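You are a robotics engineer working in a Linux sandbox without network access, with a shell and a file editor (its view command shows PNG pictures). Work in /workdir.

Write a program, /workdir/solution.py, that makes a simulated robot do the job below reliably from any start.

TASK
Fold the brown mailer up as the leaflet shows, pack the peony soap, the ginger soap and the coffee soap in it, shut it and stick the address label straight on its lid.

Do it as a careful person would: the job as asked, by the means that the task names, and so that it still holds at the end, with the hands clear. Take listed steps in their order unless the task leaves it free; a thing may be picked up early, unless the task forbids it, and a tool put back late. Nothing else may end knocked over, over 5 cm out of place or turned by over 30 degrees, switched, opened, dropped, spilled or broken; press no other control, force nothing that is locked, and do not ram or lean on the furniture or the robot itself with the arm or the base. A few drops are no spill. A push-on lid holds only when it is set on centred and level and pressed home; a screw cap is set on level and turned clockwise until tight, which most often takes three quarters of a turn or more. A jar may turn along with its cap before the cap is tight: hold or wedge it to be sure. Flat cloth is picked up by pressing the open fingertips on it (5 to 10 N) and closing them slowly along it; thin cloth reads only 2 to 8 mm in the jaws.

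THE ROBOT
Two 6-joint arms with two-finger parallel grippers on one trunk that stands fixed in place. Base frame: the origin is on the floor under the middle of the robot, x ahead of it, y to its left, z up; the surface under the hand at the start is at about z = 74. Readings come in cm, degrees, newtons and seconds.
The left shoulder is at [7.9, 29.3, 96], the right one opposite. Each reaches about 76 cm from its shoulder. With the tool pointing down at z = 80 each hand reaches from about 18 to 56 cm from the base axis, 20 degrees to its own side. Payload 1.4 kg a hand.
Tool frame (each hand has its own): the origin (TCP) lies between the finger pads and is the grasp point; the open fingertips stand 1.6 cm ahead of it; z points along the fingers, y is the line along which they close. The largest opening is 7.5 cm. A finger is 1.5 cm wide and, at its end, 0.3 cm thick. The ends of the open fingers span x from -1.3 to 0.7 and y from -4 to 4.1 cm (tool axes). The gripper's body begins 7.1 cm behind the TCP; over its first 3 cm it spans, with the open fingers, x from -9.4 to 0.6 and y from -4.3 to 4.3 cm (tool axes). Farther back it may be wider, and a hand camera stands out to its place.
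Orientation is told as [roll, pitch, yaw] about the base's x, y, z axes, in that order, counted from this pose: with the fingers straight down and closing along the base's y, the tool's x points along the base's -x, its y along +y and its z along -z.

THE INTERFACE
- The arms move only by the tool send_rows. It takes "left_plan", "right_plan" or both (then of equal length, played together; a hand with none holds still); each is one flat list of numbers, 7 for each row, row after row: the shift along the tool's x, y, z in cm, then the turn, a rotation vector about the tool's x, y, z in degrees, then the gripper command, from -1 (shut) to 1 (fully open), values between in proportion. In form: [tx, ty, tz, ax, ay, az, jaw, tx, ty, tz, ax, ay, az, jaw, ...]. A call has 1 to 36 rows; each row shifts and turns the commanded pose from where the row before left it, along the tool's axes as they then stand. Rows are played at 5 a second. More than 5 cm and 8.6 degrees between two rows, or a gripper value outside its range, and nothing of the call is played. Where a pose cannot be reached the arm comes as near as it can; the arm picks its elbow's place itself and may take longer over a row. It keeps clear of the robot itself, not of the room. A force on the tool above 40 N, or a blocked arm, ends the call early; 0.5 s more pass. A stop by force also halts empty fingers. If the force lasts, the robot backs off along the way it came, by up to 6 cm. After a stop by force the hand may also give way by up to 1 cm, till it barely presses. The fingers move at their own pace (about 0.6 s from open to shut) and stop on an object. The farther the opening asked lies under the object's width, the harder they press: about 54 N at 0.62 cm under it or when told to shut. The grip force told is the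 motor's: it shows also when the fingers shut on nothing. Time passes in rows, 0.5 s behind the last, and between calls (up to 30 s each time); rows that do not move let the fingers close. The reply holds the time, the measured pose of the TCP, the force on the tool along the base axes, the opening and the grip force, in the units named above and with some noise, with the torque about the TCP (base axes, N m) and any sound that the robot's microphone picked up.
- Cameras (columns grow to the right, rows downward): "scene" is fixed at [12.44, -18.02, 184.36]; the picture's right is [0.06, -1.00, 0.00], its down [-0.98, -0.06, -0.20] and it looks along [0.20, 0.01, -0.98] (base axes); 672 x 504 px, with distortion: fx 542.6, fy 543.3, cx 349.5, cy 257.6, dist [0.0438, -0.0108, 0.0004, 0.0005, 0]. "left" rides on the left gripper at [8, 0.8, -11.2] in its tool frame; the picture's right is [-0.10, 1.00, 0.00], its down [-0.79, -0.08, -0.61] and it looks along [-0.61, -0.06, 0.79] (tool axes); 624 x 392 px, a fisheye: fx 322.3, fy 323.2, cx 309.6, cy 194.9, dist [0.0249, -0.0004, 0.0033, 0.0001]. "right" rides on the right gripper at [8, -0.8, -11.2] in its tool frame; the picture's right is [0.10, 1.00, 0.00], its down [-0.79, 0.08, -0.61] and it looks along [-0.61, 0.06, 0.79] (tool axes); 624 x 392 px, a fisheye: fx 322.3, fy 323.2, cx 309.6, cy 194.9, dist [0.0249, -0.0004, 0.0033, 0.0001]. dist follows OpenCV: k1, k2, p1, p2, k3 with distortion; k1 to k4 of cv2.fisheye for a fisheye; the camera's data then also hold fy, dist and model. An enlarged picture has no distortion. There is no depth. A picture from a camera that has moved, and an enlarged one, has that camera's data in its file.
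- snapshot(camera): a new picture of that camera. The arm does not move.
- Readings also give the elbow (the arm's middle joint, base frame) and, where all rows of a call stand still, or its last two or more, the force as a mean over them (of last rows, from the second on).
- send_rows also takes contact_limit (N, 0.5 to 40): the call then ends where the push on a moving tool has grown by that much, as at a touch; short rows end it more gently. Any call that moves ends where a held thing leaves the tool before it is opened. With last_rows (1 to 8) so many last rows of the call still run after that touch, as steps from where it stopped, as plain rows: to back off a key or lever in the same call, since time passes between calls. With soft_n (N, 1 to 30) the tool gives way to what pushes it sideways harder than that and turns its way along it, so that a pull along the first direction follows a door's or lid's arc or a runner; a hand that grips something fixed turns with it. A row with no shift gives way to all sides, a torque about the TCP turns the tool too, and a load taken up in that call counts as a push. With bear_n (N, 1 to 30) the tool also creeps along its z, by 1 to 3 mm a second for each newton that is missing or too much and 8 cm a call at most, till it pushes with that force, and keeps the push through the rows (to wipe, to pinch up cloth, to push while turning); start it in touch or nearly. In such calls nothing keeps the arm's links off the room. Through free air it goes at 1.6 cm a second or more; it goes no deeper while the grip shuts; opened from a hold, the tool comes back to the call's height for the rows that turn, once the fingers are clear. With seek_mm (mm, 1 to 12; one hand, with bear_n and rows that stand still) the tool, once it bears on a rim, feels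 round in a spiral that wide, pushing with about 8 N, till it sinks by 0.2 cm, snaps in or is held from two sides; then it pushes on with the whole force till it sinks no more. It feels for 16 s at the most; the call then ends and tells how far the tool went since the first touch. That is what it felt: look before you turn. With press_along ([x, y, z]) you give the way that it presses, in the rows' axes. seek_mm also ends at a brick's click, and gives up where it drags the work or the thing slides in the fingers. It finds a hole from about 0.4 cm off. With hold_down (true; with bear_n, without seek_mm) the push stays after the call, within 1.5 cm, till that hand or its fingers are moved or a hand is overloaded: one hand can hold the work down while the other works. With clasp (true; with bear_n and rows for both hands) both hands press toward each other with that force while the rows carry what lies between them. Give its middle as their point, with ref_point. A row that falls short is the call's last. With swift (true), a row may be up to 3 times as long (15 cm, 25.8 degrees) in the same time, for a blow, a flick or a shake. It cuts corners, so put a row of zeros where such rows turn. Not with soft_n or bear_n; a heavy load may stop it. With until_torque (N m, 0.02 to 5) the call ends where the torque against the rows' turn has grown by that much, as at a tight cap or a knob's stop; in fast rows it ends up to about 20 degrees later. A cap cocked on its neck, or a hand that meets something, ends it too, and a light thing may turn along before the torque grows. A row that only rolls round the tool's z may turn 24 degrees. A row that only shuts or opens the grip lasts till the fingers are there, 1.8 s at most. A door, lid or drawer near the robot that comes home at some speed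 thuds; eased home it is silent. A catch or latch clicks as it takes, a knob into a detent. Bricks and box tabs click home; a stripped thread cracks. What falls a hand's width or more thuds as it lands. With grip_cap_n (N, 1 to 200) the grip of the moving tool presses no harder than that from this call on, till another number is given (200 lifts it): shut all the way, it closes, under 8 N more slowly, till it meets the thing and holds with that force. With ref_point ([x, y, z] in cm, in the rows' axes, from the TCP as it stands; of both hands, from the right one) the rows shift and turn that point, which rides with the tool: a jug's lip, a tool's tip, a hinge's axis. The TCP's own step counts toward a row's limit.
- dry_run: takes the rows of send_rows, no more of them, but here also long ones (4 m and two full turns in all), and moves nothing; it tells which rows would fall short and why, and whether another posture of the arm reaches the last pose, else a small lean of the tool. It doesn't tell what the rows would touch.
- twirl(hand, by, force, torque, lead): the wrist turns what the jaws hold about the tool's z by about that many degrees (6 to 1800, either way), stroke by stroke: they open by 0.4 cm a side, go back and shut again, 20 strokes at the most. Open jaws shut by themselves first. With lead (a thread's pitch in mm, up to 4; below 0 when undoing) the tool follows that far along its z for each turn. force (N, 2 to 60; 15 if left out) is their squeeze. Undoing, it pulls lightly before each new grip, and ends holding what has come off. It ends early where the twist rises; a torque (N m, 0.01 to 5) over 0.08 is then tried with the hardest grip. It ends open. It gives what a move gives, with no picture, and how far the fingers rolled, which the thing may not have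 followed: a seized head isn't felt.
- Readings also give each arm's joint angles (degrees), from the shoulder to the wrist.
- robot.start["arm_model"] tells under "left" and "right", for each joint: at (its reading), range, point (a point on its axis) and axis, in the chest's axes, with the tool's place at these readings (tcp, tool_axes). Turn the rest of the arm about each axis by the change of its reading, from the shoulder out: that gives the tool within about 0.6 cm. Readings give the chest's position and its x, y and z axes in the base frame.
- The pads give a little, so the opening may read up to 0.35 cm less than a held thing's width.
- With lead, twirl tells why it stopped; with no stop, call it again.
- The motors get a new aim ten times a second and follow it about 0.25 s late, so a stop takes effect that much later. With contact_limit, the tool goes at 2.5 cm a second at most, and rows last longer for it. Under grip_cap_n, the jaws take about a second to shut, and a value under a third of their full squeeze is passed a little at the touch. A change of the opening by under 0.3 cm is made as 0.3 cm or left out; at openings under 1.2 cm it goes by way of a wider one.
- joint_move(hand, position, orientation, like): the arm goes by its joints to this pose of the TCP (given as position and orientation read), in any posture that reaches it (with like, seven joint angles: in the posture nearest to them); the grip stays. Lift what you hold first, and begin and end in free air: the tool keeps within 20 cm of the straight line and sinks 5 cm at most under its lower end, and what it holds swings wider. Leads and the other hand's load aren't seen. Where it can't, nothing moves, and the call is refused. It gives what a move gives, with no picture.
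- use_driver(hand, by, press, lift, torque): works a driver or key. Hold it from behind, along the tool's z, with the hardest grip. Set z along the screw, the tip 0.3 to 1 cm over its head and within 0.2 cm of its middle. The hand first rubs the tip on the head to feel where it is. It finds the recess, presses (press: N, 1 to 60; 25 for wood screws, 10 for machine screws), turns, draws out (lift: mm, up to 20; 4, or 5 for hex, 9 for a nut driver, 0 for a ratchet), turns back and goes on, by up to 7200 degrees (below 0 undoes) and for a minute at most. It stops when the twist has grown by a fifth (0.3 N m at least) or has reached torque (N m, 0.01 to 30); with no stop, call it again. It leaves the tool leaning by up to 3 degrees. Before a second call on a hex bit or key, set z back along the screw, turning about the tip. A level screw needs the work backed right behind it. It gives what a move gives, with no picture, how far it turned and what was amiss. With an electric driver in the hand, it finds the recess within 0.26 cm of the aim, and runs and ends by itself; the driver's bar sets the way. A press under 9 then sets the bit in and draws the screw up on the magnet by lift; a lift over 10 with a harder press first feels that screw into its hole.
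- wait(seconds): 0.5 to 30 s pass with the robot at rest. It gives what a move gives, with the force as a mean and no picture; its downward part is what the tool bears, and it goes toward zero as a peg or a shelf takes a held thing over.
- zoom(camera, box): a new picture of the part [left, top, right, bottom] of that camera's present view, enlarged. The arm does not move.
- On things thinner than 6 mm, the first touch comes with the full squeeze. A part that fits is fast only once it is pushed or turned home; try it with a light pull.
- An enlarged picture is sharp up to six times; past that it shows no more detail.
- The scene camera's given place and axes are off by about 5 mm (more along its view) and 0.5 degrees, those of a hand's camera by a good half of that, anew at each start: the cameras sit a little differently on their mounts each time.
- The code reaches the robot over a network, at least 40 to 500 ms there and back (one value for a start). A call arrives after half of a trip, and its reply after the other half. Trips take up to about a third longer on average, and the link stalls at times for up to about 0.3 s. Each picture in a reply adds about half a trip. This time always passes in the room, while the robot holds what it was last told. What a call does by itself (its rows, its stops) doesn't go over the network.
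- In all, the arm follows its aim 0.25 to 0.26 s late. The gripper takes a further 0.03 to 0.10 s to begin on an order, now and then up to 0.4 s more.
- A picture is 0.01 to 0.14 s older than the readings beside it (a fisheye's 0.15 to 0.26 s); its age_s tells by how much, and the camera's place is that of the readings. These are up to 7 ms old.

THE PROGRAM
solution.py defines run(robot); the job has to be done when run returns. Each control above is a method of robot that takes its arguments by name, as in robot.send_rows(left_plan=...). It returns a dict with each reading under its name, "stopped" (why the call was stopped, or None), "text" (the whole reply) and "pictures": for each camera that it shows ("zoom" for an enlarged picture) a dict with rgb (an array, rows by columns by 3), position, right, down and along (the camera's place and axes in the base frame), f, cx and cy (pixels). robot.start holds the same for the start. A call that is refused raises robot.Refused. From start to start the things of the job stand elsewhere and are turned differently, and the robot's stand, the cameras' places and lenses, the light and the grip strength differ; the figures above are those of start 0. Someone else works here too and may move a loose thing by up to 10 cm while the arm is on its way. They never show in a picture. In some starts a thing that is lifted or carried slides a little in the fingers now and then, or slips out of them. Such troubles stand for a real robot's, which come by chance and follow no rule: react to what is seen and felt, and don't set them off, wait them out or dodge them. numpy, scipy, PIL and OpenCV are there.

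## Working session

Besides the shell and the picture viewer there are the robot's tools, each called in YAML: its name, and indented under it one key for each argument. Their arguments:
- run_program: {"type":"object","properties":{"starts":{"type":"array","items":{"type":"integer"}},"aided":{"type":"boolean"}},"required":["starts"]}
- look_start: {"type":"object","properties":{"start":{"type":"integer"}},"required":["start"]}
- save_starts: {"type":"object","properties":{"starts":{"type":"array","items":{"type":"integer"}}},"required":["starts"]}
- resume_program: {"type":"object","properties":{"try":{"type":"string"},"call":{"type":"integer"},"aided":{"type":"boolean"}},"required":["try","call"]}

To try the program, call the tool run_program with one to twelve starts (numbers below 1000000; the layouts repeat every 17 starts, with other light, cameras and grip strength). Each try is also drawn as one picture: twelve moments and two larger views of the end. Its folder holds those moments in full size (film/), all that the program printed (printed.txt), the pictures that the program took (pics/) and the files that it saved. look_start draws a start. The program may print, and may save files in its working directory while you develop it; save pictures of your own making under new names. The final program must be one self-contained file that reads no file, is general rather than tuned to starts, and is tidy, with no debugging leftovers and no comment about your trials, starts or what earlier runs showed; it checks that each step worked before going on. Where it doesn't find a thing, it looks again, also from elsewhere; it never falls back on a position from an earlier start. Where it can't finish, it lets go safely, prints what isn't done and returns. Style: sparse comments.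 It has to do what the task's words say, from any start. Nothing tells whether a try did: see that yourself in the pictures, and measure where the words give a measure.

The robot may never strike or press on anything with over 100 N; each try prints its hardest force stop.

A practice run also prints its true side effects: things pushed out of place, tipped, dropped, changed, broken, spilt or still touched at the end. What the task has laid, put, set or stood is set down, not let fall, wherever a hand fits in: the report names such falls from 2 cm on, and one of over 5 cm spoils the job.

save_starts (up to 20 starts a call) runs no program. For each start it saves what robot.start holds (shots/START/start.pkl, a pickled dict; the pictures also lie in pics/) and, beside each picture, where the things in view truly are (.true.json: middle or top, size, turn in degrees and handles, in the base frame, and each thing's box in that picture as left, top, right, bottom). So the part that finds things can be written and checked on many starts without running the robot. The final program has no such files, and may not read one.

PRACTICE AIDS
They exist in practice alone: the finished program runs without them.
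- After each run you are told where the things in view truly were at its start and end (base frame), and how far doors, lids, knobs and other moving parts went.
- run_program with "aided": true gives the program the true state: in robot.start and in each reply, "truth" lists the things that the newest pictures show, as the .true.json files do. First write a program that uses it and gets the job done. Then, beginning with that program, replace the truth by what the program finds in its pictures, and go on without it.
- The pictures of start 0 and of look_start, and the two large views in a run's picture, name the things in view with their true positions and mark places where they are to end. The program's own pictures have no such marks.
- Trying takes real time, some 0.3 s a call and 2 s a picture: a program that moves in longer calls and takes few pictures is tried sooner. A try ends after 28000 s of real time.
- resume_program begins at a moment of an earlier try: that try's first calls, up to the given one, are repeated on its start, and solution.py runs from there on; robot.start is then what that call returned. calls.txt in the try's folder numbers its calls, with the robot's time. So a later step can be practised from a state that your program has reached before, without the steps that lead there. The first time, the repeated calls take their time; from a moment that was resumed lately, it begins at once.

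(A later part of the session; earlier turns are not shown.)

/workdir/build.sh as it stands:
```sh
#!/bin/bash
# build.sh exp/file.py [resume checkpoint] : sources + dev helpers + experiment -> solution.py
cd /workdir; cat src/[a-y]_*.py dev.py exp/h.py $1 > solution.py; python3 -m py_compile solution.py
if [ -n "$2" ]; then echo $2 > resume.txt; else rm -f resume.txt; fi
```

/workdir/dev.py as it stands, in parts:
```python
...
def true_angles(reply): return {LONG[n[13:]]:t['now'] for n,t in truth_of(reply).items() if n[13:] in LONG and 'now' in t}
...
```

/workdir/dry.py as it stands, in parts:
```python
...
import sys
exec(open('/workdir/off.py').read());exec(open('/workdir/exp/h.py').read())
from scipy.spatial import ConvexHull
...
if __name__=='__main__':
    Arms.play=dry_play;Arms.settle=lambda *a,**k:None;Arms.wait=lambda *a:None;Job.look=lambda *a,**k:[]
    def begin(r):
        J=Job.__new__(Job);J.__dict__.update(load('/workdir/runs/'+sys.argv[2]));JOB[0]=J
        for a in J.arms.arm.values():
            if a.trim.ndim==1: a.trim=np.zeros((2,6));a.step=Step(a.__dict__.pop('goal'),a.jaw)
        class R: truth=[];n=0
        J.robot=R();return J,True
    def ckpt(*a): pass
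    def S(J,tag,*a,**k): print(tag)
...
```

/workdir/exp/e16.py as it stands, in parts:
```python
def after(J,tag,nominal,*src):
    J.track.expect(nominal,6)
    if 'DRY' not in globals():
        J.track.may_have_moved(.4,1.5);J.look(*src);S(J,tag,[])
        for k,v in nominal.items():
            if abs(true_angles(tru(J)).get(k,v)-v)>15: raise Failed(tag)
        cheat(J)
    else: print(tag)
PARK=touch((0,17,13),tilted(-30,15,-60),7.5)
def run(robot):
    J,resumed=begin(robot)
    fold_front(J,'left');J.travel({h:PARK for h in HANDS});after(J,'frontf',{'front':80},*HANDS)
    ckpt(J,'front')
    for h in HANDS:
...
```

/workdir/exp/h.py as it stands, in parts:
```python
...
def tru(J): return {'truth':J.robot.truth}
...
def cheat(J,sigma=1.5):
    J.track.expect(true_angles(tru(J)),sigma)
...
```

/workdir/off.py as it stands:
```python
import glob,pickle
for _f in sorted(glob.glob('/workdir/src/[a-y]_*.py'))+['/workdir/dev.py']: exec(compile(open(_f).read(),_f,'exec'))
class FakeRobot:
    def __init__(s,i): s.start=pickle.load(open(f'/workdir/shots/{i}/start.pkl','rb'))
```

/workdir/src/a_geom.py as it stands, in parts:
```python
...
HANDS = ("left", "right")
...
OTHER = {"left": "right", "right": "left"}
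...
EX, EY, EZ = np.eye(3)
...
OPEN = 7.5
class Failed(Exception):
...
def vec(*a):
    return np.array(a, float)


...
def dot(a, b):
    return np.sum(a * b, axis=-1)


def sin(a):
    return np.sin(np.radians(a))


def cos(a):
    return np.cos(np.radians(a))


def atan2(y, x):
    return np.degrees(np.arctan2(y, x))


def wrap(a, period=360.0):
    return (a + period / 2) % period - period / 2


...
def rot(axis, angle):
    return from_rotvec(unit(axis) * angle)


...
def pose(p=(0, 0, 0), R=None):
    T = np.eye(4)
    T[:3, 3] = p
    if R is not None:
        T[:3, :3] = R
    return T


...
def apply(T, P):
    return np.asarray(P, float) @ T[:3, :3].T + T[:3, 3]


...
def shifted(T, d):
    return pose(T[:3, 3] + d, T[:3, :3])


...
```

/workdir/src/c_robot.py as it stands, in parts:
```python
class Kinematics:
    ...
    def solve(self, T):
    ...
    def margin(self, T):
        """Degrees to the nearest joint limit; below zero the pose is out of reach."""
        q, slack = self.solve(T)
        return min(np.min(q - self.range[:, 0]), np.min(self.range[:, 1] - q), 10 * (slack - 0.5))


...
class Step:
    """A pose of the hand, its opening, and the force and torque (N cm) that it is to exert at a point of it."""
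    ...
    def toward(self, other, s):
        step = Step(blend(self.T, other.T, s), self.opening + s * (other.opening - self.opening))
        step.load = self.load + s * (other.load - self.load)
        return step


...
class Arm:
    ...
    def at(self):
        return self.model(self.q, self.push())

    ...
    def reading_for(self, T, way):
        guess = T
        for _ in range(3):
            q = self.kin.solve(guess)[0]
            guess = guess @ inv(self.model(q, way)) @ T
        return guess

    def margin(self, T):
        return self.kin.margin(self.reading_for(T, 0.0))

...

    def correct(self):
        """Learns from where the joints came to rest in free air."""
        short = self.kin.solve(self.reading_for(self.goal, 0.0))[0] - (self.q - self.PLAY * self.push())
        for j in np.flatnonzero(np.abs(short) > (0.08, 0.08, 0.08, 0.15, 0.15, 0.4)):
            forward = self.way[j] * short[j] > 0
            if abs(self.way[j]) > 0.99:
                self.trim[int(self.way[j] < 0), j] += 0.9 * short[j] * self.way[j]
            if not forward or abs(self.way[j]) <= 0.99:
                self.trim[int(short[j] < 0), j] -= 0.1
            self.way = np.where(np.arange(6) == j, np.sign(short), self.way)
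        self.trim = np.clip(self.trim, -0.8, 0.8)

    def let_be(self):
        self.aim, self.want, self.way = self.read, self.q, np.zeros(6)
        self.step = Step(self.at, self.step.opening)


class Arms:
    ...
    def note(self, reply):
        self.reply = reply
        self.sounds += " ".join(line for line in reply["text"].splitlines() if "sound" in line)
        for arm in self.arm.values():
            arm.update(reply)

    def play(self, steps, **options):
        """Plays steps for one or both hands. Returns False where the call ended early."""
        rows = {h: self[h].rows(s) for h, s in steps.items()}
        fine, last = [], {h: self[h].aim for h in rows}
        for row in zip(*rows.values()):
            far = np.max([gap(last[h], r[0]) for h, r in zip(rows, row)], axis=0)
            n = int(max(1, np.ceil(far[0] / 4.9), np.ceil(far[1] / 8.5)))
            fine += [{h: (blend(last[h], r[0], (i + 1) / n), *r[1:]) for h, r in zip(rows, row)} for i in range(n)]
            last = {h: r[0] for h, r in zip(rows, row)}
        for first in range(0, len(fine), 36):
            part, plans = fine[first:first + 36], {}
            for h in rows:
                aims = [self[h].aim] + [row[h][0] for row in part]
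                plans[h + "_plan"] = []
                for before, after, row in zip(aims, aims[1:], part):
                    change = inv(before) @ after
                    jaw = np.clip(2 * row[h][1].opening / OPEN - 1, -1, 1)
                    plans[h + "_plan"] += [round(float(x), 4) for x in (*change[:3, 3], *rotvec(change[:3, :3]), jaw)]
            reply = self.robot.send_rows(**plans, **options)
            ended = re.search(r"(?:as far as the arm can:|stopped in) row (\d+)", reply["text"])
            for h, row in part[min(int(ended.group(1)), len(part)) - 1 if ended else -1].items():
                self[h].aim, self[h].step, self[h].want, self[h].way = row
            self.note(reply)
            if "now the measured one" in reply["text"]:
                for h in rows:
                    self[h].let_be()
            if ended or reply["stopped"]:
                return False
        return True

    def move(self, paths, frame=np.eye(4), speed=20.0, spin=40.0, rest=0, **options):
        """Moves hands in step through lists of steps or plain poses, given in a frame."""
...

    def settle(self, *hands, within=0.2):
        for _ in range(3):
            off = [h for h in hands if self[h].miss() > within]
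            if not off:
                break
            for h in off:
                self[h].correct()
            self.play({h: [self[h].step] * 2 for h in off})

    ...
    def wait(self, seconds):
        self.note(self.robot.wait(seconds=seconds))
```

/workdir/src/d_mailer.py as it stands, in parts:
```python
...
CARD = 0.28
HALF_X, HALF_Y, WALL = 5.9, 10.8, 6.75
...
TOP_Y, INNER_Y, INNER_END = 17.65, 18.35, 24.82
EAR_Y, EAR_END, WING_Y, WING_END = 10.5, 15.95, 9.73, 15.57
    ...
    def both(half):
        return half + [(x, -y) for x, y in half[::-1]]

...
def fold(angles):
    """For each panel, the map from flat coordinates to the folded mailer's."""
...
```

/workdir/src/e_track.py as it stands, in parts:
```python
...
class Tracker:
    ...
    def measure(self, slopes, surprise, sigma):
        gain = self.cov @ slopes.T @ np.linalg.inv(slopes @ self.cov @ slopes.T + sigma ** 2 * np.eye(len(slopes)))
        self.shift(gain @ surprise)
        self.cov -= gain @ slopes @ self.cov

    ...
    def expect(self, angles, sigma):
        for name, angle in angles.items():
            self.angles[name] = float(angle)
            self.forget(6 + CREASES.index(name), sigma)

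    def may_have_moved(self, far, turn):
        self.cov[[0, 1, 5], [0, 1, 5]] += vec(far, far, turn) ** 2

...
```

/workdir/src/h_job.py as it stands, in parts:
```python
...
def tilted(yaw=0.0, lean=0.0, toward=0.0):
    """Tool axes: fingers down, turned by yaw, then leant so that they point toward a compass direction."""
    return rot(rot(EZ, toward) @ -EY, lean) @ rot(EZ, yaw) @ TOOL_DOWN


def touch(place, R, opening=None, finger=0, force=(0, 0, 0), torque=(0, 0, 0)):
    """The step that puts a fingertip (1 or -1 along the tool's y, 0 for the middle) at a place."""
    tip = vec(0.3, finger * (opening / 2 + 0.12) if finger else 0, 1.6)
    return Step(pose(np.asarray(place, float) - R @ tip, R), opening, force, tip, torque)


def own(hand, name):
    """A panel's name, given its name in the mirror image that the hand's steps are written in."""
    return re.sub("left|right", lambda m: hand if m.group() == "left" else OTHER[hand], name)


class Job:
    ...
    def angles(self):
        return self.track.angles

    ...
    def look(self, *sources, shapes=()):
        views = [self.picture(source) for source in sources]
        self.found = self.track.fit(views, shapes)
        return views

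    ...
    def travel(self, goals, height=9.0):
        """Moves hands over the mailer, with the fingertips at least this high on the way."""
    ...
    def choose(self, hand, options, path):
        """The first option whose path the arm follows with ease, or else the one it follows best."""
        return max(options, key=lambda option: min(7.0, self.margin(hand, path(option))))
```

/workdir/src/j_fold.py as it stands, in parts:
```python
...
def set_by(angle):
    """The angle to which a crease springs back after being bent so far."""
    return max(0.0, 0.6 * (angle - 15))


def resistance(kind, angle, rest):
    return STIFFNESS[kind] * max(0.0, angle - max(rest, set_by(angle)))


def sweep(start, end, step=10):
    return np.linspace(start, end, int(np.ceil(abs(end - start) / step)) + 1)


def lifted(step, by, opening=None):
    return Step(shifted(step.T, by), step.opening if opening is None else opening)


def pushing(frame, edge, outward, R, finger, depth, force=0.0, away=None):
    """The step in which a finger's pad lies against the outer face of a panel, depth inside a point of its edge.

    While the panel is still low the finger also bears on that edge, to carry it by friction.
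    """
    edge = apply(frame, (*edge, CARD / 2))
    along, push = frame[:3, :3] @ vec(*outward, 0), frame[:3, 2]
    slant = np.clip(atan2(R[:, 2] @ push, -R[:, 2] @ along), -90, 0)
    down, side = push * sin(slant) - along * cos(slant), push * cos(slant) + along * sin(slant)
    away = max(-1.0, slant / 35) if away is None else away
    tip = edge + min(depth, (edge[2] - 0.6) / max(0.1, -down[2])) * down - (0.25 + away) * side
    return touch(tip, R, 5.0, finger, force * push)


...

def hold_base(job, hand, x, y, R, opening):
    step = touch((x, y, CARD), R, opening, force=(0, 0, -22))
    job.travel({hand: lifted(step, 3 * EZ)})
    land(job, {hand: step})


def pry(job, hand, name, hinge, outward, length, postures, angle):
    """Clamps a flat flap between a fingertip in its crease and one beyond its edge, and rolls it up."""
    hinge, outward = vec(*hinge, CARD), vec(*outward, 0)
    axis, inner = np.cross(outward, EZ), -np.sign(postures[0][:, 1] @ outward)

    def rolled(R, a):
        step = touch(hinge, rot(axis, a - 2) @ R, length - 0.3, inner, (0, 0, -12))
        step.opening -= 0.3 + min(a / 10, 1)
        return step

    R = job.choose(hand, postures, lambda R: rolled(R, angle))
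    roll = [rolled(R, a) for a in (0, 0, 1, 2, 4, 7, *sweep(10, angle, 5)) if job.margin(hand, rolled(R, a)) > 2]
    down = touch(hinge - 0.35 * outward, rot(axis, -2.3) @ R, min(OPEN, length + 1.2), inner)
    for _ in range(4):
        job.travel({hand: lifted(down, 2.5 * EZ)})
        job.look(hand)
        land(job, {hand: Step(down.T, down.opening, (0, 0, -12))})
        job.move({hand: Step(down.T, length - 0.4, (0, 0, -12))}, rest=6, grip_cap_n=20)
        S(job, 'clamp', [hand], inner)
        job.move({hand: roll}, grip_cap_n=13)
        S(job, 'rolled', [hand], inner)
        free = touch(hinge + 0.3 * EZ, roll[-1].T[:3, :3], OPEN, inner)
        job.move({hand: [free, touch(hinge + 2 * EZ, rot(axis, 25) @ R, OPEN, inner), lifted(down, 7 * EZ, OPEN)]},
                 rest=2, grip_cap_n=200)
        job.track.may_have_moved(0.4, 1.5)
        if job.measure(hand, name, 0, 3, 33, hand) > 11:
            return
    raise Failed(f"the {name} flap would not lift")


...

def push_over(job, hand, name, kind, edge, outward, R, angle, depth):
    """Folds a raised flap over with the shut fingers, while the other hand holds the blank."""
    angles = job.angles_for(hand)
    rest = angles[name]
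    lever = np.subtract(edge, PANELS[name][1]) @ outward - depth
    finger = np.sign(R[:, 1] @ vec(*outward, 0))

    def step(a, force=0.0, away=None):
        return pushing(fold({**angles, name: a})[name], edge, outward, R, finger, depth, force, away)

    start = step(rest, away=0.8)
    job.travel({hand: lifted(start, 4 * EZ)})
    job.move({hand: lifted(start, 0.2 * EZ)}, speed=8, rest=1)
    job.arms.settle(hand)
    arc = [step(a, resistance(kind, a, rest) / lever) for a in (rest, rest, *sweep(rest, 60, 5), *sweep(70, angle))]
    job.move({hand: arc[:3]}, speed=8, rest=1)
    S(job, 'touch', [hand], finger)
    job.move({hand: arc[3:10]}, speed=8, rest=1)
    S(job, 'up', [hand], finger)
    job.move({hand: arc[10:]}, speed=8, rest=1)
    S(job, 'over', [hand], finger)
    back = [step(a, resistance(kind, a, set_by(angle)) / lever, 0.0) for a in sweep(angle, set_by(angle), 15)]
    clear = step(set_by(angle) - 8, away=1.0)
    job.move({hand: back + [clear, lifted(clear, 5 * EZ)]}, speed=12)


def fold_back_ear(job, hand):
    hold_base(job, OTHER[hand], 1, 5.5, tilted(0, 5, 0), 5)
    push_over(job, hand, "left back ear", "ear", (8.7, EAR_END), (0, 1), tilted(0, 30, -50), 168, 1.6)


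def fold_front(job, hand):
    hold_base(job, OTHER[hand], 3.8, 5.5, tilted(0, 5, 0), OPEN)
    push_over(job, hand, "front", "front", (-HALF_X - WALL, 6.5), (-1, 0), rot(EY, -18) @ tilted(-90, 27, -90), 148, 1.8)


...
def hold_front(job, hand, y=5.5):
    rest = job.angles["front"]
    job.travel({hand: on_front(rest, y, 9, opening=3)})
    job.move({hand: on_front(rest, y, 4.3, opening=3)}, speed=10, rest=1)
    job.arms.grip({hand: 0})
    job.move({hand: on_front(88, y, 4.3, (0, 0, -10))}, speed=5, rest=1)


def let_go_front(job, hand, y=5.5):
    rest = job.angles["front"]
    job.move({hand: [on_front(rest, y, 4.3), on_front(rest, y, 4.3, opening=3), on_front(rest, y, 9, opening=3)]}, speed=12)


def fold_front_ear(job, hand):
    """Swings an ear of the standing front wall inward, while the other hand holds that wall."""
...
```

```bash
cd /workdir && python3 - <<'EOF'
s=open('src/c_robot.py').read()
s=s.replace("""                for h in rows:
                    self[h].let_be()""","""                for arm in self.arm.values():
                    arm.let_be()""")
s=s.replace("within=0.2):\n        for _ in range(3):","within=0.3):\n        for _ in range(2):")
a=s.index("    def correct(self)");b=s.index("    def let_be")
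s=s[:a]+'''    def correct(self):
        """Adds to each joint's lead what it fell short by in free air, or turns a joint round that went well past."""
        short = self.kin.solve(self.reading_for(self.goal, 0.0))[0] - (self.q - self.PLAY * self.push())
        self.way = self.way.copy()
        for j, size in enumerate((0.2, 0.2, 0.25, 0.4, 0.4, 0.8)):
            if abs(self.way[j]) > 0.99 and self.way[j] * short[j] > 0:
                self.trim[int(short[j] < 0), j] += 0.8 * abs(short[j])
            elif abs(short[j]) > size:
                self.way[j] = np.sign(short[j])
                self.trim[int(short[j] < 0), j] = -0.15
        self.trim = np.clip(self.trim, -0.8, 0.8)

'''+s[b:]
open('src/c_robot.py','w').write(s)
s=open('src/j_fold.py').read()
a=s.index('def pushing');b=s.index('def hold_base')
s=s[:a]+'''def pushing(frame, edge, outward, R, finger, depth, force=0.0, away=None, opening=5.0):
    """The step in which a finger lies against the outer face of a panel, depth inside a point of its edge.

    While the panel is still low the finger also bears on that edge, to carry it by friction.
    """
    edge = apply(frame, (*edge, CARD / 2))
    along, push = frame[:3, :3] @ vec(*outward, 0), frame[:3, 2]
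    slant = min(0, wrap(atan2(R[:, 2] @ push, -R[:, 2] @ along) - 60) + 60)
    down, side = push * sin(slant) - along * cos(slant), push * cos(slant) + along * sin(slant)
    away = max(-1.0, slant / 35) if away is None else away
    tip = edge + min(depth, (edge[2] - 0.6) / max(0.1, -down[2]) if slant else depth) * down - (0.25 + away) * side
    return touch(tip, R, opening, finger, force * push)


def land(job, steps):
    """Brings hands down gently until they press as their steps say."""
    job.move({h: [lifted(s, 1.5 * EZ), lifted(s, 0.8 * EZ)] for h, s in steps.items()}, speed=8, rest=1)
    job.arms.settle(*steps)
    job.move({h: [lifted(s, z * EZ) for z in (0.4, 0.1, -0.2)] + [lifted(s, 0).toward(s, x) for x in (0.3, 0.6, 1)]
              for h, s in steps.items()})


'''+s[b:]
s=s.replace("rot(EY, -18) @ tilted(-90, 27, -90), 148","rot(EY, -18) @ tilted(-90, 27, -90), 152")
s+='''

def on_back_ear(angle, opening=0.0, bearing=False):
    """The step that has a standing back ear between the fingers, with the back wall raised by an angle."""
    grip = apply(fold({"back": angle, "left back ear": 90})["left back ear"], (HALF_X + 3.4, EAR_Y + 4.0, CARD / 2))
    arm = (grip - (HALF_X, 0, 0)) * (1, 0, 1)
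    torque = resistance("back", angle, 0)
    force = torque / arm[0] * EZ if bearing else torque * np.cross(arm, EY) / dot(arm, arm)
    R, pad = tilted(0, 5 + 30 * (angle / 85) ** 1.5, 0), vec(-0.1, 0, 0.7)
    return Step(pose(grip - R @ pad, R), opening, force, pad)


def raise_back(job, hand):
    """Lifts the back wall by an ear and goes on holding it, and with it the blank."""
    hold_base(job, OTHER[hand], -0.5, 4.5, tilted(-90, 25, -90), 6)
    job.travel({hand: lifted(on_back_ear(0, 3.5), 4 * EZ)})
    job.move({hand: on_back_ear(0, 3.5)}, speed=10, rest=1)
    job.arms.grip({hand: 0}, grip_cap_n=15)
    S(job, 'pinch', [hand])
    job.move({hand: [on_back_ear(a) for a in sweep(0, 45, 6)]}, rest=1)
    S(job, 'half', [hand])
    job.move({hand: [on_back_ear(a) for a in sweep(45, 85, 6)] + [on_back_ear(85, bearing=True)]}, rest=1)
    job.arms.grip({hand: 0}, grip_cap_n=200)
    S(job, 'back', [hand])
    job.track.expect({"back": 85}, 5)
    job.move({OTHER[hand]: [Step(job.at(OTHER[hand])), touch((-1, 6, 9), tilted(-90, 25, -90), 3), touch((-2, 21, 10), tilted(-40, 25, -40), 0)]})


ROLL = np.array([(0, 0, 22), (15, 7, 31), (40, 12, 36), (65, 18, 40), (88, 30, 45), (90, 45, 50), (90, 60, 62),
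                 (90, 75, 76), (90, 90, 90)])


def roll_side(job, hand):
    """Raises a side wall and rolls its inner wall over the ears, till the fingers have both between them."""
    def step(total, away=None):
        outer, top, inner = (np.interp(total, ROLL.sum(axis=1), column) for column in ROLL.T)
        frame = fold({"left outer": outer, "left top": top, "left inner": inner})["left inner"]
        R = rot(EX, -np.interp(total, (60, 160), (28, 0))) @ tilted(0, np.interp(total, (22, 70), (15, 27)), 0)
        tip = apply(frame, (0, INNER_END - 1.6, 0))
        opening = np.interp(total, (95, 150, 185, 215), (0, OPEN, OPEN, 11.25 - tip[1]))
        return pushing(frame, (-0.3, INNER_END), (0, 1), R, -1, 1.6, resistance("inner", inner, 22) / 4.9, away, opening)

    start = step(22, away=1.0)
    job.travel({hand: lifted(start, 4 * EZ)})
    job.move({hand: lifted(start, 0.2 * EZ)}, speed=8, rest=1)
    job.arms.settle(hand)
    for part in ((22, 22, 22, *sweep(22, 60, 4)), sweep(65, 120, 5), sweep(125, 180, 7), sweep(185, 230, 7), sweep(235, 270, 7)):
        job.move({hand: [step(total) for total in part]}, speed=8, rest=1)
        S(job, 'roll%d' % part[-1], [hand], -1)
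        job.robot.snapshot(camera=OTHER[hand])
    job.arms.grip({hand: 0})
    S(job, 'squeezed')
'''
open('src/j_fold.py','w').write(s)
s=open('exp/h.py').read()
s+='''PARK=touch((0,17,13),tilted(-30,15,-60),7.5)
def resync(J):
    for d in (2,-2,2,-2):
        if not J.arms.move({h:shifted(J.arms[h].goal,EX*d) for h in HANDS},contact_limit=.5): break
'''
open('exp/h.py','w').write(s)
s=open('dry.py').read()
s=s.replace("class R: truth=[];n=0","class R:\n            truth=[];n=0\n            def snapshot(s,**k): pass")
open('dry.py','w').write(s)
EOF
cat > exp/e17.py <<'EOF'
def run(robot):
    J,resumed=begin(robot)
    resync(J)
    raise_back(J,'right')
    J.arms.wait(.5);S(J,'alone',['right'])
    J.track.may_have_moved(.4,1.5);J.look('left')
    ckpt(J,'back')
    roll_side(J,'left')
    J.arms.grip({'left':3});S(J,'open',[]);J.arms.wait(1);S(J,'open',[])
    ckpt(J,'side')
EOF
python3 dry.py exp/e17.py 032_start10/ck_ears.pkl 2>&1 | grep -v '^    [lr] n[0-9]* m[0-9]*  *$' | head -50; ./build.sh exp/e17.py 032_start10/ck_ears.pkl
```

```text
    l n1 m37  | r n1 m42  
    l n1 m38  | r n1 m43  
    l n1 m37  | r n1 m42  
    l n1 m38  | r n1 m43  
    l n6 m64 B/tipA:-0.2 
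    r n1 m39 rbe/tipB:-0.2 rbe/tipA:-0.1 rbe/rootA:0.7 rbe/rootB:0.7 
pinch
    r n10 m39 rbe/tipB:-0.2 rbe/tipA:-0.1 rbe/rootA:0.7 rbe/rootB:0.7 
half
    r n10 m44 rbe/tipB:-0.2 
back
alone
    l n16 m39 li/tipB:-0.3 li/tipA:-0.2 
roll60
roll120
roll180
    l n9 m59 lfe/rootA:0.9 
roll230
    l n7 m55 lfe/rootB:0.1 lbe/rootB:0.7 lbe/rootA:0.8 lfe/rootA:0.8 
roll270
    l n1 m55 lfe/rootB:-0.5 lfe/tipB:-0.4 lbe/tipB:-0.2 lfe/rootA:0.2 lbe/rootA:0.7 
squeezed
    l n1 m55 lfe/rootB:1.0 
open
open
```

resume_program:
  try: "032_start10"
  call: 175
  aided: true

```text
start 10: the program ran to its end; ended at 333 s after 32 calls; force stops 0; side effects: parcel right back ear is still touched; parcel left inner is still touched; picture: runs/033_start10/film.png
truly, at the start (base frame, cm): brown mailer middle [37.3, -3.3, 74.1], turned -107.0 degrees; peony soap middle [35.1, 31.4, 75.0], turned -165.0 degrees; brown mailer inside top [37.7, -3.4, 74.3], turned -107.0 degrees; ginger soap middle [59.8, 26.1, 75.0], turned -124.0 degrees; coffee soap middle [49.0, 29.2, 75.0], turned -1.0 degrees; address label middle [38.6, -40.0, 81.6], turned -86.0 degrees; brown mailer right outer wall middle [33.2, -16.9, 74.1], turned to -0.0 degrees (shut 90.0, open 0.0); brown mailer front wall middle [28.4, -0.6, 74.1], turned to 0.0 degrees (shut 90.0, open 0.0); brown mailer right front ear middle [24.7, -13.2, 74.1], turned to -0.0 degrees (shut 90.0, open 0.0); brown mailer right wall top middle [32.1, -20.5, 74.1], turned to 0.0 degrees (shut 90.0, open 0.0); brown mailer back wall middle [46.2, -6.0, 74.1], turned to -0.0 degrees (shut 90.0, open 0.0); brown mailer right back ear middle [42.3, -18.5, 74.1], turned to 0.0 degrees (shut 90.0, open 0.0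); brown mailer right inner wall middle [31.0, -24.0, 74.1], turned to 0.0 degrees (shut 90.0, open 0.0); brown mailer left front ear middle [32.3, 11.9, 74.1], turned to -0.0 degrees (shut 90.0, open 0.0); brown mailer left outer wall middle [41.4, 10.3, 74.1], turned to -0.0 degrees (shut 90.0, open 0.0); brown mailer right lid wing middle [51.4, -20.3, 74.1], turned to 0.0 degrees (shut 90.0, open 0.0)
truly, at the end (base frame, cm): brown mailer middle [33.9, -2.2, 74.1], turned -93.0 degrees; peony soap middle [35.1, 31.4, 75.0], turned -165.0 degrees; brown mailer inside top [34.3, -2.3, 74.3], turned -93.0 degrees; ginger soap middle [59.8, 26.1, 75.0], turned -124.0 degrees; coffee soap middle [49.0, 29.2, 75.0], turned -1.0 degrees; address label middle [38.6, -40.0, 81.6], turned -86.0 degrees; brown mailer right back ear middle [40.8, -13.1, 78.1], turned to 89.5 degrees (shut 90.0, open 0.0); brown mailer left inner wall middle [34.6, 12.9, 75.3], turned to 154.6 degrees (shut 90.0, open 0.0); brown mailer left outer wall middle [34.6, 12.0, 74.1], turned to -0.0 degrees (shut 90.0, open 0.0); brown mailer left front ear middle [29.8, 8.9, 78.1], turned to 80.2 degrees (shut 90.0, open 0.0); brown mailer left wall top middle [34.8, 15.7, 74.2], turned to 6.9 degrees (shut 90.0, open 0.0); brown mailer right outer wall middle [33.2, -16.5, 74.2], turned to 0.3 degrees (shut 90.0, open 0.0); brown mailer left back ear middle [41.8, 7.8, 78.1], turned to 91.7 degrees (shut 90.0, open 0.0); brown mailer right front ear middle [28.9, -12.4, 78.1], turned to 93.0 degrees (shut 90.0, open 0.0); brown mailer right wall top middle [33.1, -20.2, 74.2], turned to -0.9 degrees (shut 90.0, open 0.0); brown mailer back wall middle [42.7, -2.7, 75.9], turned to 30.4 degrees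 (shut 90.0, open 0.0)
truly, parts that move: brown mailer right outer wall turns from 90 (shut) to 0 (open) degrees: -0 at the start, -0 to 0.4 on the way, 0.3 at the end; brown mailer front wall turns from 90 (shut) to 0 (open) degrees: 0 at the start, 0 to 142.1 on the way, 69.8 at the end; brown mailer right front ear turns from 90 (shut) to 0 (open) degrees: -0 at the start, -14 to 172 on the way, 93 at the end; brown mailer right wall top turns from 90 (shut) to 0 (open) degrees: 0 at the start, -1 to 0 on the way, -0.9 at the end; brown mailer back wall turns from 90 (shut) to 0 (open) degrees: -0 at the start, -0.2 to 30.5 on the way, 30.4 at the end; brown mailer right back ear turns from 90 (shut) to 0 (open) degrees: 0 at the start, 0 to 170.9 on the way, 89.5 at the end; brown mailer right inner wall turns from 90 (shut) to 0 (open) degrees: 0 at the start, 0 to 21.1 on the way, 21 at the end; brown mailer left front ear turns from 90 (shut) to 0 (open) degrees: -0 at the start, -14 to 172 on the way, 80.2 at the end
  !! 176 |stopped in row 1 (left hand): the force on the tool changed by as much as was asked; the commanded pose now lies on the row's line, as far along as the tool got
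pinch r[ 6.2 10. 3.1] e[-2.8 -0.5 -0.1][ 1. -0. -1.] x[-1. 2. 9.] w0.2 M[ 0.1 -0.1] 0 F70 lbe92 lfe93 rbe90 rfe93 
half r[ 3.4 10.7 3.4] e[-1.9 0.2 -1. ][ 1. -1. 3.] x[-6. 1. 11.] w0.3 M[-0.9 -0.5] -5 B13 ri21 
back r[ 0.4 11.1 2.8] e[-2. 0.6 -0.1][-0. -1. 5.] x[ 9. -1. -25.] w0.3 M[-1.9 -0.7] -11 B30 rbe89 
alone r[ 0.4 10.8 2.8] e[-2. 0.3 -0.1][-0. -1. 3.] x[ 9. -0. -26.] w0.2 M[-3.3 -0.8] -3 li22 
  look190  [ 31 202] [37.26 -1.85] 0.6 B86/30
== back call 190
roll60 l[-3. 20.7 6.4] e[-2.7 0.1 -0.5][2. 0. 1.] x[-3. 3. 10.] w0.0 M[-3.3 -0.5] -4 li42 lo11 lt8 
roll120 l[-2.6 11.9 10.8] e[-2.3 0.1 -0.5][ 1. -1. 1.] x[-5. 5. 17.] w3.5 M[-3.4 -0.5] -4 li65 lo46 lt13 
roll180 l[-2.5 6.8 6.7] e[-2.2 1.3 -1.1][ 4. -1. 1.] x[-1. -1. 0.] w7.5 M[-3.4 -0.6] -4 li89 lo25 lt11 
roll230 l[-2.7 9.1 2.6] e[-2.4 2.3 -1.1][ 5. -0. 2.] x[-0. 0. -5.] w4.3 M[-3.4 -0.6] -4 li143 lo8 
roll270 l[-2.5 11.4 1.6] e[-2.2 1.6 -0.5][ 4. -0. 2.] x[ 1. 1. -9.] w1.2 M[-3.4 -0.6] -4 lfe80 li155 
squeezed l[-2.3 11.8 1.9] e[-2. 1.2 -0.3][ 3. -1. 2.] x[ 2. 2. -10.] w0.0 r[ 0.4 10.3 2.8] e[-2.1 0.1 -0.1][-0. -1. 2.] x[ 10. -0. -28.] w0.2 M[-3.4 -0.4] -4 lt13 
open M[-3.4 -0.3] -4 lt7 
open M[-3.4 -0.3] -4  
== side call 207
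```

```bash
cd /workdir; ls runs/033*/pics
```

```text
215_left.json
215_left.png
232_left.json
232_left.png
239_right.json
239_right.png
241_right.json
241_right.png
243_right.json
243_right.png
245_right.json
245_right.png
247_right.json
247_right.png
```

```bash
cd /workdir && python3 - <<'EOF'
s=open('src/j_fold.py').read()
a=s.index('def pry(');b=s.index('def push_over')
s=s[:a]+'''def pry(job, hand, name, hinge, outward, length, postures, angle, enough):
    """Clamps a flap between a fingertip in its crease and one beyond its edge and rolls it up, till it stays up enough."""
    hinge, outward = vec(*hinge, CARD), vec(*outward, 0)
    axis, inner = np.cross(outward, EZ), -np.sign(postures[0][:, 1] @ outward)

    def rolled(R, a, opening=None):
        step = touch(hinge, rot(axis, a - 2) @ R, opening or length - 0.3, inner, (0, 0, -12))
        step.opening -= 0 if opening else 0.3 + min(a / 10, 1)
        return step

    R = job.choose(hand, postures, lambda R: rolled(R, angle))
    turns = [a for a in (0, 0, 1, 2, 4, 7, *sweep(10, angle, 5)) if job.margin(hand, rolled(R, a)) > 2]
    down = touch(hinge - 0.35 * outward, rot(axis, -2.3) @ R, min(OPEN, length + 1.2), inner)
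    rest = job.angles[own(hand, name)]
    for _ in range(5):
        if rest > enough:
            return
        job.travel({hand: lifted(down, (2.5 + length * sin(rest)) * EZ)})
        job.look(hand)
        land(job, {hand: Step(down.T, down.opening, (0, 0, -12))})
        job.move({hand: Step(down.T, length - 0.4, (0, 0, -12))}, rest=5, grip_cap_n=20)
        job.move({hand: [rolled(R, a) for a in turns]}, grip_cap_n=13)
        S(job, 'rolled', [hand], inner)
        if set_by(rest + angle) < enough:
            again = [rolled(R, a, OPEN) for a in (turns[-1], turns[-1], 3)] + [rolled(R, a) for a in (3, 3, 3, *turns[4:])]
            job.move({hand: again})
            S(job, 'again', [hand], inner)
        free = touch(hinge + 0.3 * EZ, rot(axis, turns[-1] - 2) @ R, OPEN, inner)
        job.move({hand: [free, touch(hinge + 2 * EZ, rot(axis, 25) @ R, OPEN, inner), lifted(down, 7 * EZ, OPEN)]},
                 rest=2, grip_cap_n=200)
        job.track.may_have_moved(0.4, 1.5)
        rest = job.measure(hand, name, 0, 6, enough + 18, hand)
    if rest < enough:
        raise Failed(f"the {own(hand, name)} flap would not lift")


def pry_side(job, hand):
    pry(job, hand, "left inner", (0, INNER_Y), (0, 1), INNER_END - INNER_Y, [tilted(0, a, 0) for a in (10, 18, 26)], 55, 28)


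def pry_back_ear(job, hand):
    pry(job, hand, "left back ear", (8.6, EAR_Y), (0, 1), EAR_END - EAR_Y, [tilted(0, a, 0) for a in (15, 22, 28)], 55, 14)


def pry_front(job, hand):
    pry(job, hand, "front", (-HALF_X, 6), (-1, 0), WALL, [tilted(-90, a, -90) for a in (12, 20, 27)], 48, 14)


'''+s[b:]
s=s.replace("""    job.move({hand: arc[:3]}, speed=8, rest=1)
    S(job, 'touch', [hand], finger)
    job.move({hand: arc[3:10]}, speed=8, rest=1)
    S(job, 'up', [hand], finger)
    job.move({hand: arc[10:]}, speed=8, rest=1)
""","""    job.move({hand: arc}, speed=8, rest=1)
""").replace("tilted(-90, 27, -90), 152","tilted(-90, 27, -90), 154")
a=s.index('ROLL = ')
s=s[:a]+'''def at_side(y, z, tilt, lean, opening, force=(0, 0)):
    """The step with the inner fingertip at a place in the box's cross-section."""
    return touch((0.3, y, z), rot(EX, -tilt) @ tilted(0, lean, 0), opening, -1, (0, *force))


def roll_side(job, hand):
    """Carries a side wall up by its corner, then rolls the inner wall over the ears till the fingers have both."""
    start = at_side(24.0, 0.8, 24, 15, 0)
    job.travel({hand: lifted(start, 5 * EZ)})
    job.move({hand: start}, speed=8, rest=1)
    job.arms.settle(hand)
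    job.move({hand: at_side(18.4, 0.8, 26, 15, 0)}, speed=6, rest=1)
    S(job, 'under', [hand], -1)
    arc = [at_side(HALF_Y + 7.8 * cos(a), 0.2 + 7.8 * sin(a), 26 + a / 8, min(27, 15 + a / 4), max(0, (a - 70) / 14),
                   (0.6 + a / 80) * vec(-sin(a), cos(a))) for a in sweep(7, 97, 6)]
    for part in (arc[:5], arc[5:11], arc[11:]):
        job.move({hand: part}, speed=8, rest=1)
        S(job, 'arc', [hand], -1)
    for y, z, tilt, opening, force in ((7.6, 7.8, 30, 3.9, (-1.5, -1.5)), (6.9, 6.0, 18, 4.2, (-1.5, -2)),
                                       (7.8, 3.9, 6, 3.1, (-1, -2)), (9.8, 2.2, 0, 1.0, (0, -5))):
        job.move({hand: at_side(y, z, tilt, 27, opening, force)}, speed=5, rest=1)
        S(job, 'roll', [hand], -1)
    job.robot.snapshot(camera=OTHER[hand])
    job.arms.grip({hand: 0})
    S(job, 'squeezed', [hand], -1)
'''
open('src/j_fold.py','w').write(s)
s=open('exp/h.py').read()
a=s.index('def resync')
s=s[:a]+'''def after(J,tag,nominal,*src):
    J.track.expect(nominal,6)
    if 'DRY' not in globals():
        J.track.may_have_moved(.4,1.5);J.look(*src);S(J,tag,[])
        for k,v in nominal.items():
            if abs(true_angles(tru(J)).get(k,v)-v)>15: raise Failed(tag)
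        cheat(J)
    else: print(tag)
'''
open('exp/h.py','w').write(s)
s=open('dry.py').read()
s=s.replace("Job.look=lambda *a,**k:[]","Job.look=lambda *a,**k:[]\n    def _m(J,hand,name,guess,lo,hi,*a):\n        J.angles[own(hand,name)]=v={'left inner':36,'front':20,'left back ear':23}.get(name,guess) if guess==0 else guess;return v\n    Job.measure=_m")
open('dry.py','w').write(s)
EOF
cat > exp/e18.py <<'EOF'
def run(robot):
    J,resumed=begin(robot)
    J.travel({'right':PARK})
    pry_front(J,'left')
    for h in HANDS:
        pry_back_ear(J,h)
        pry_side(J,h)
        J.travel({h:PARK})
    J.travel({'left':touch((-12,8,9),tilted(-90,25,-90),0)})
    fold_front(J,'left');J.travel({h:PARK for h in HANDS});after(J,'frontf',{'front':80},*HANDS)
    for h in HANDS:
        o=OTHER[h]
        hold_front(J,o);fold_front_ear(J,h);let_go_front(J,o)
        J.travel({h:PARK,o:PARK});after(J,'fearf',{h+' front ear':93},h)
    for h in HANDS:
        o=OTHER[h]
        fold_back_ear(J,h)
        J.travel({h:PARK,o:PARK});after(J,'earf',{h+' back ear':90},h)
    ckpt(J,'ears')
    raise_back(J,'right')
    J.arms.wait(.5);S(J,'alone',['right'])
    J.track.may_have_moved(.4,1.5);J.look('left')
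    ckpt(J,'back')
    roll_side(J,'left')
    ckpt(J,'squeezed')
    J.move({'left':at_side(9.8,2.2,0,27,0,(0,-18))},rest=2);S(J,'down',['left'],-1)
    J.move({'left':at_side(9.8,2.2,0,27,0)});J.arms.grip({'left':3});S(J,'open',[]);J.arms.wait(1);S(J,'open',[])
EOF
python3 dry.py exp/e18.py 026_start10/ck_placed.pkl 2>&1 | grep -v '^    [lr] n[0-9]* m[0-9]*  *$' | grep -E "hands|!!|cam|body|root.:-|stick|wrist|^[a-z]" | tr '\n' ';' ; ./build.sh exp/e18.py 026_start10/ck_placed.pkl
```

```text
rolled;rolled;rolled;again;rolled;rolled;again;    l n23 m34 F/tipB:-0.2 F/rootB:0.7 hands 4.1;over;frontf;    l n19 m46 lfe/tipB:-0.4 lfe/tipA:-0.4 lfe/rootA:0.8 lfe/rootB:0.8 hands 4.6;over;fearf;    r n20 m50 rfe/tipA:-0.4 rfe/tipB:-0.3 rfe/rootA:0.8 rfe/rootB:0.8 hands 4.6;over;fearf;    l n24 m66 lbe/tipA:-0.3 lfe/cam:0.7 hands 3.2;over;    l n11 m57 lfe/cam:0.7 ;earf;    r n24 m68 rbe/tipB:-0.3 rfe/cam:0.7 rbe/rootB:1.0 hands 3.3;over;    r n11 m64 rfe/cam:0.7 ;earf;pinch;half;back;alone;    l n6 m54 li/tipB:-0.4 li/tipA:-0.4 li/rootA:-0.3 li/rootB:-0.2 ;under;arc;arc;arc;roll;roll;roll;roll;    l n1 m61 lfe/rootB:-0.3 lfe/tipB:-0.3 lbe/tipA:-0.2 lfe/rootA:0.0 lbe/rootA:0.5 ;squeezed;    l n3 m61 lfe/rootA:-0.4 lfe/tipA:-0.3 lbe/tipA:-0.2 lfe/rootB:0.2 lbe/rootA:0.5 ;down;    l n1 m61 lfe/rootA:-0.4 lfe/tipA:-0.3 lbe/tipA:-0.2 lfe/rootB:0.2 lbe/rootA:0.5 ;open;open;
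```

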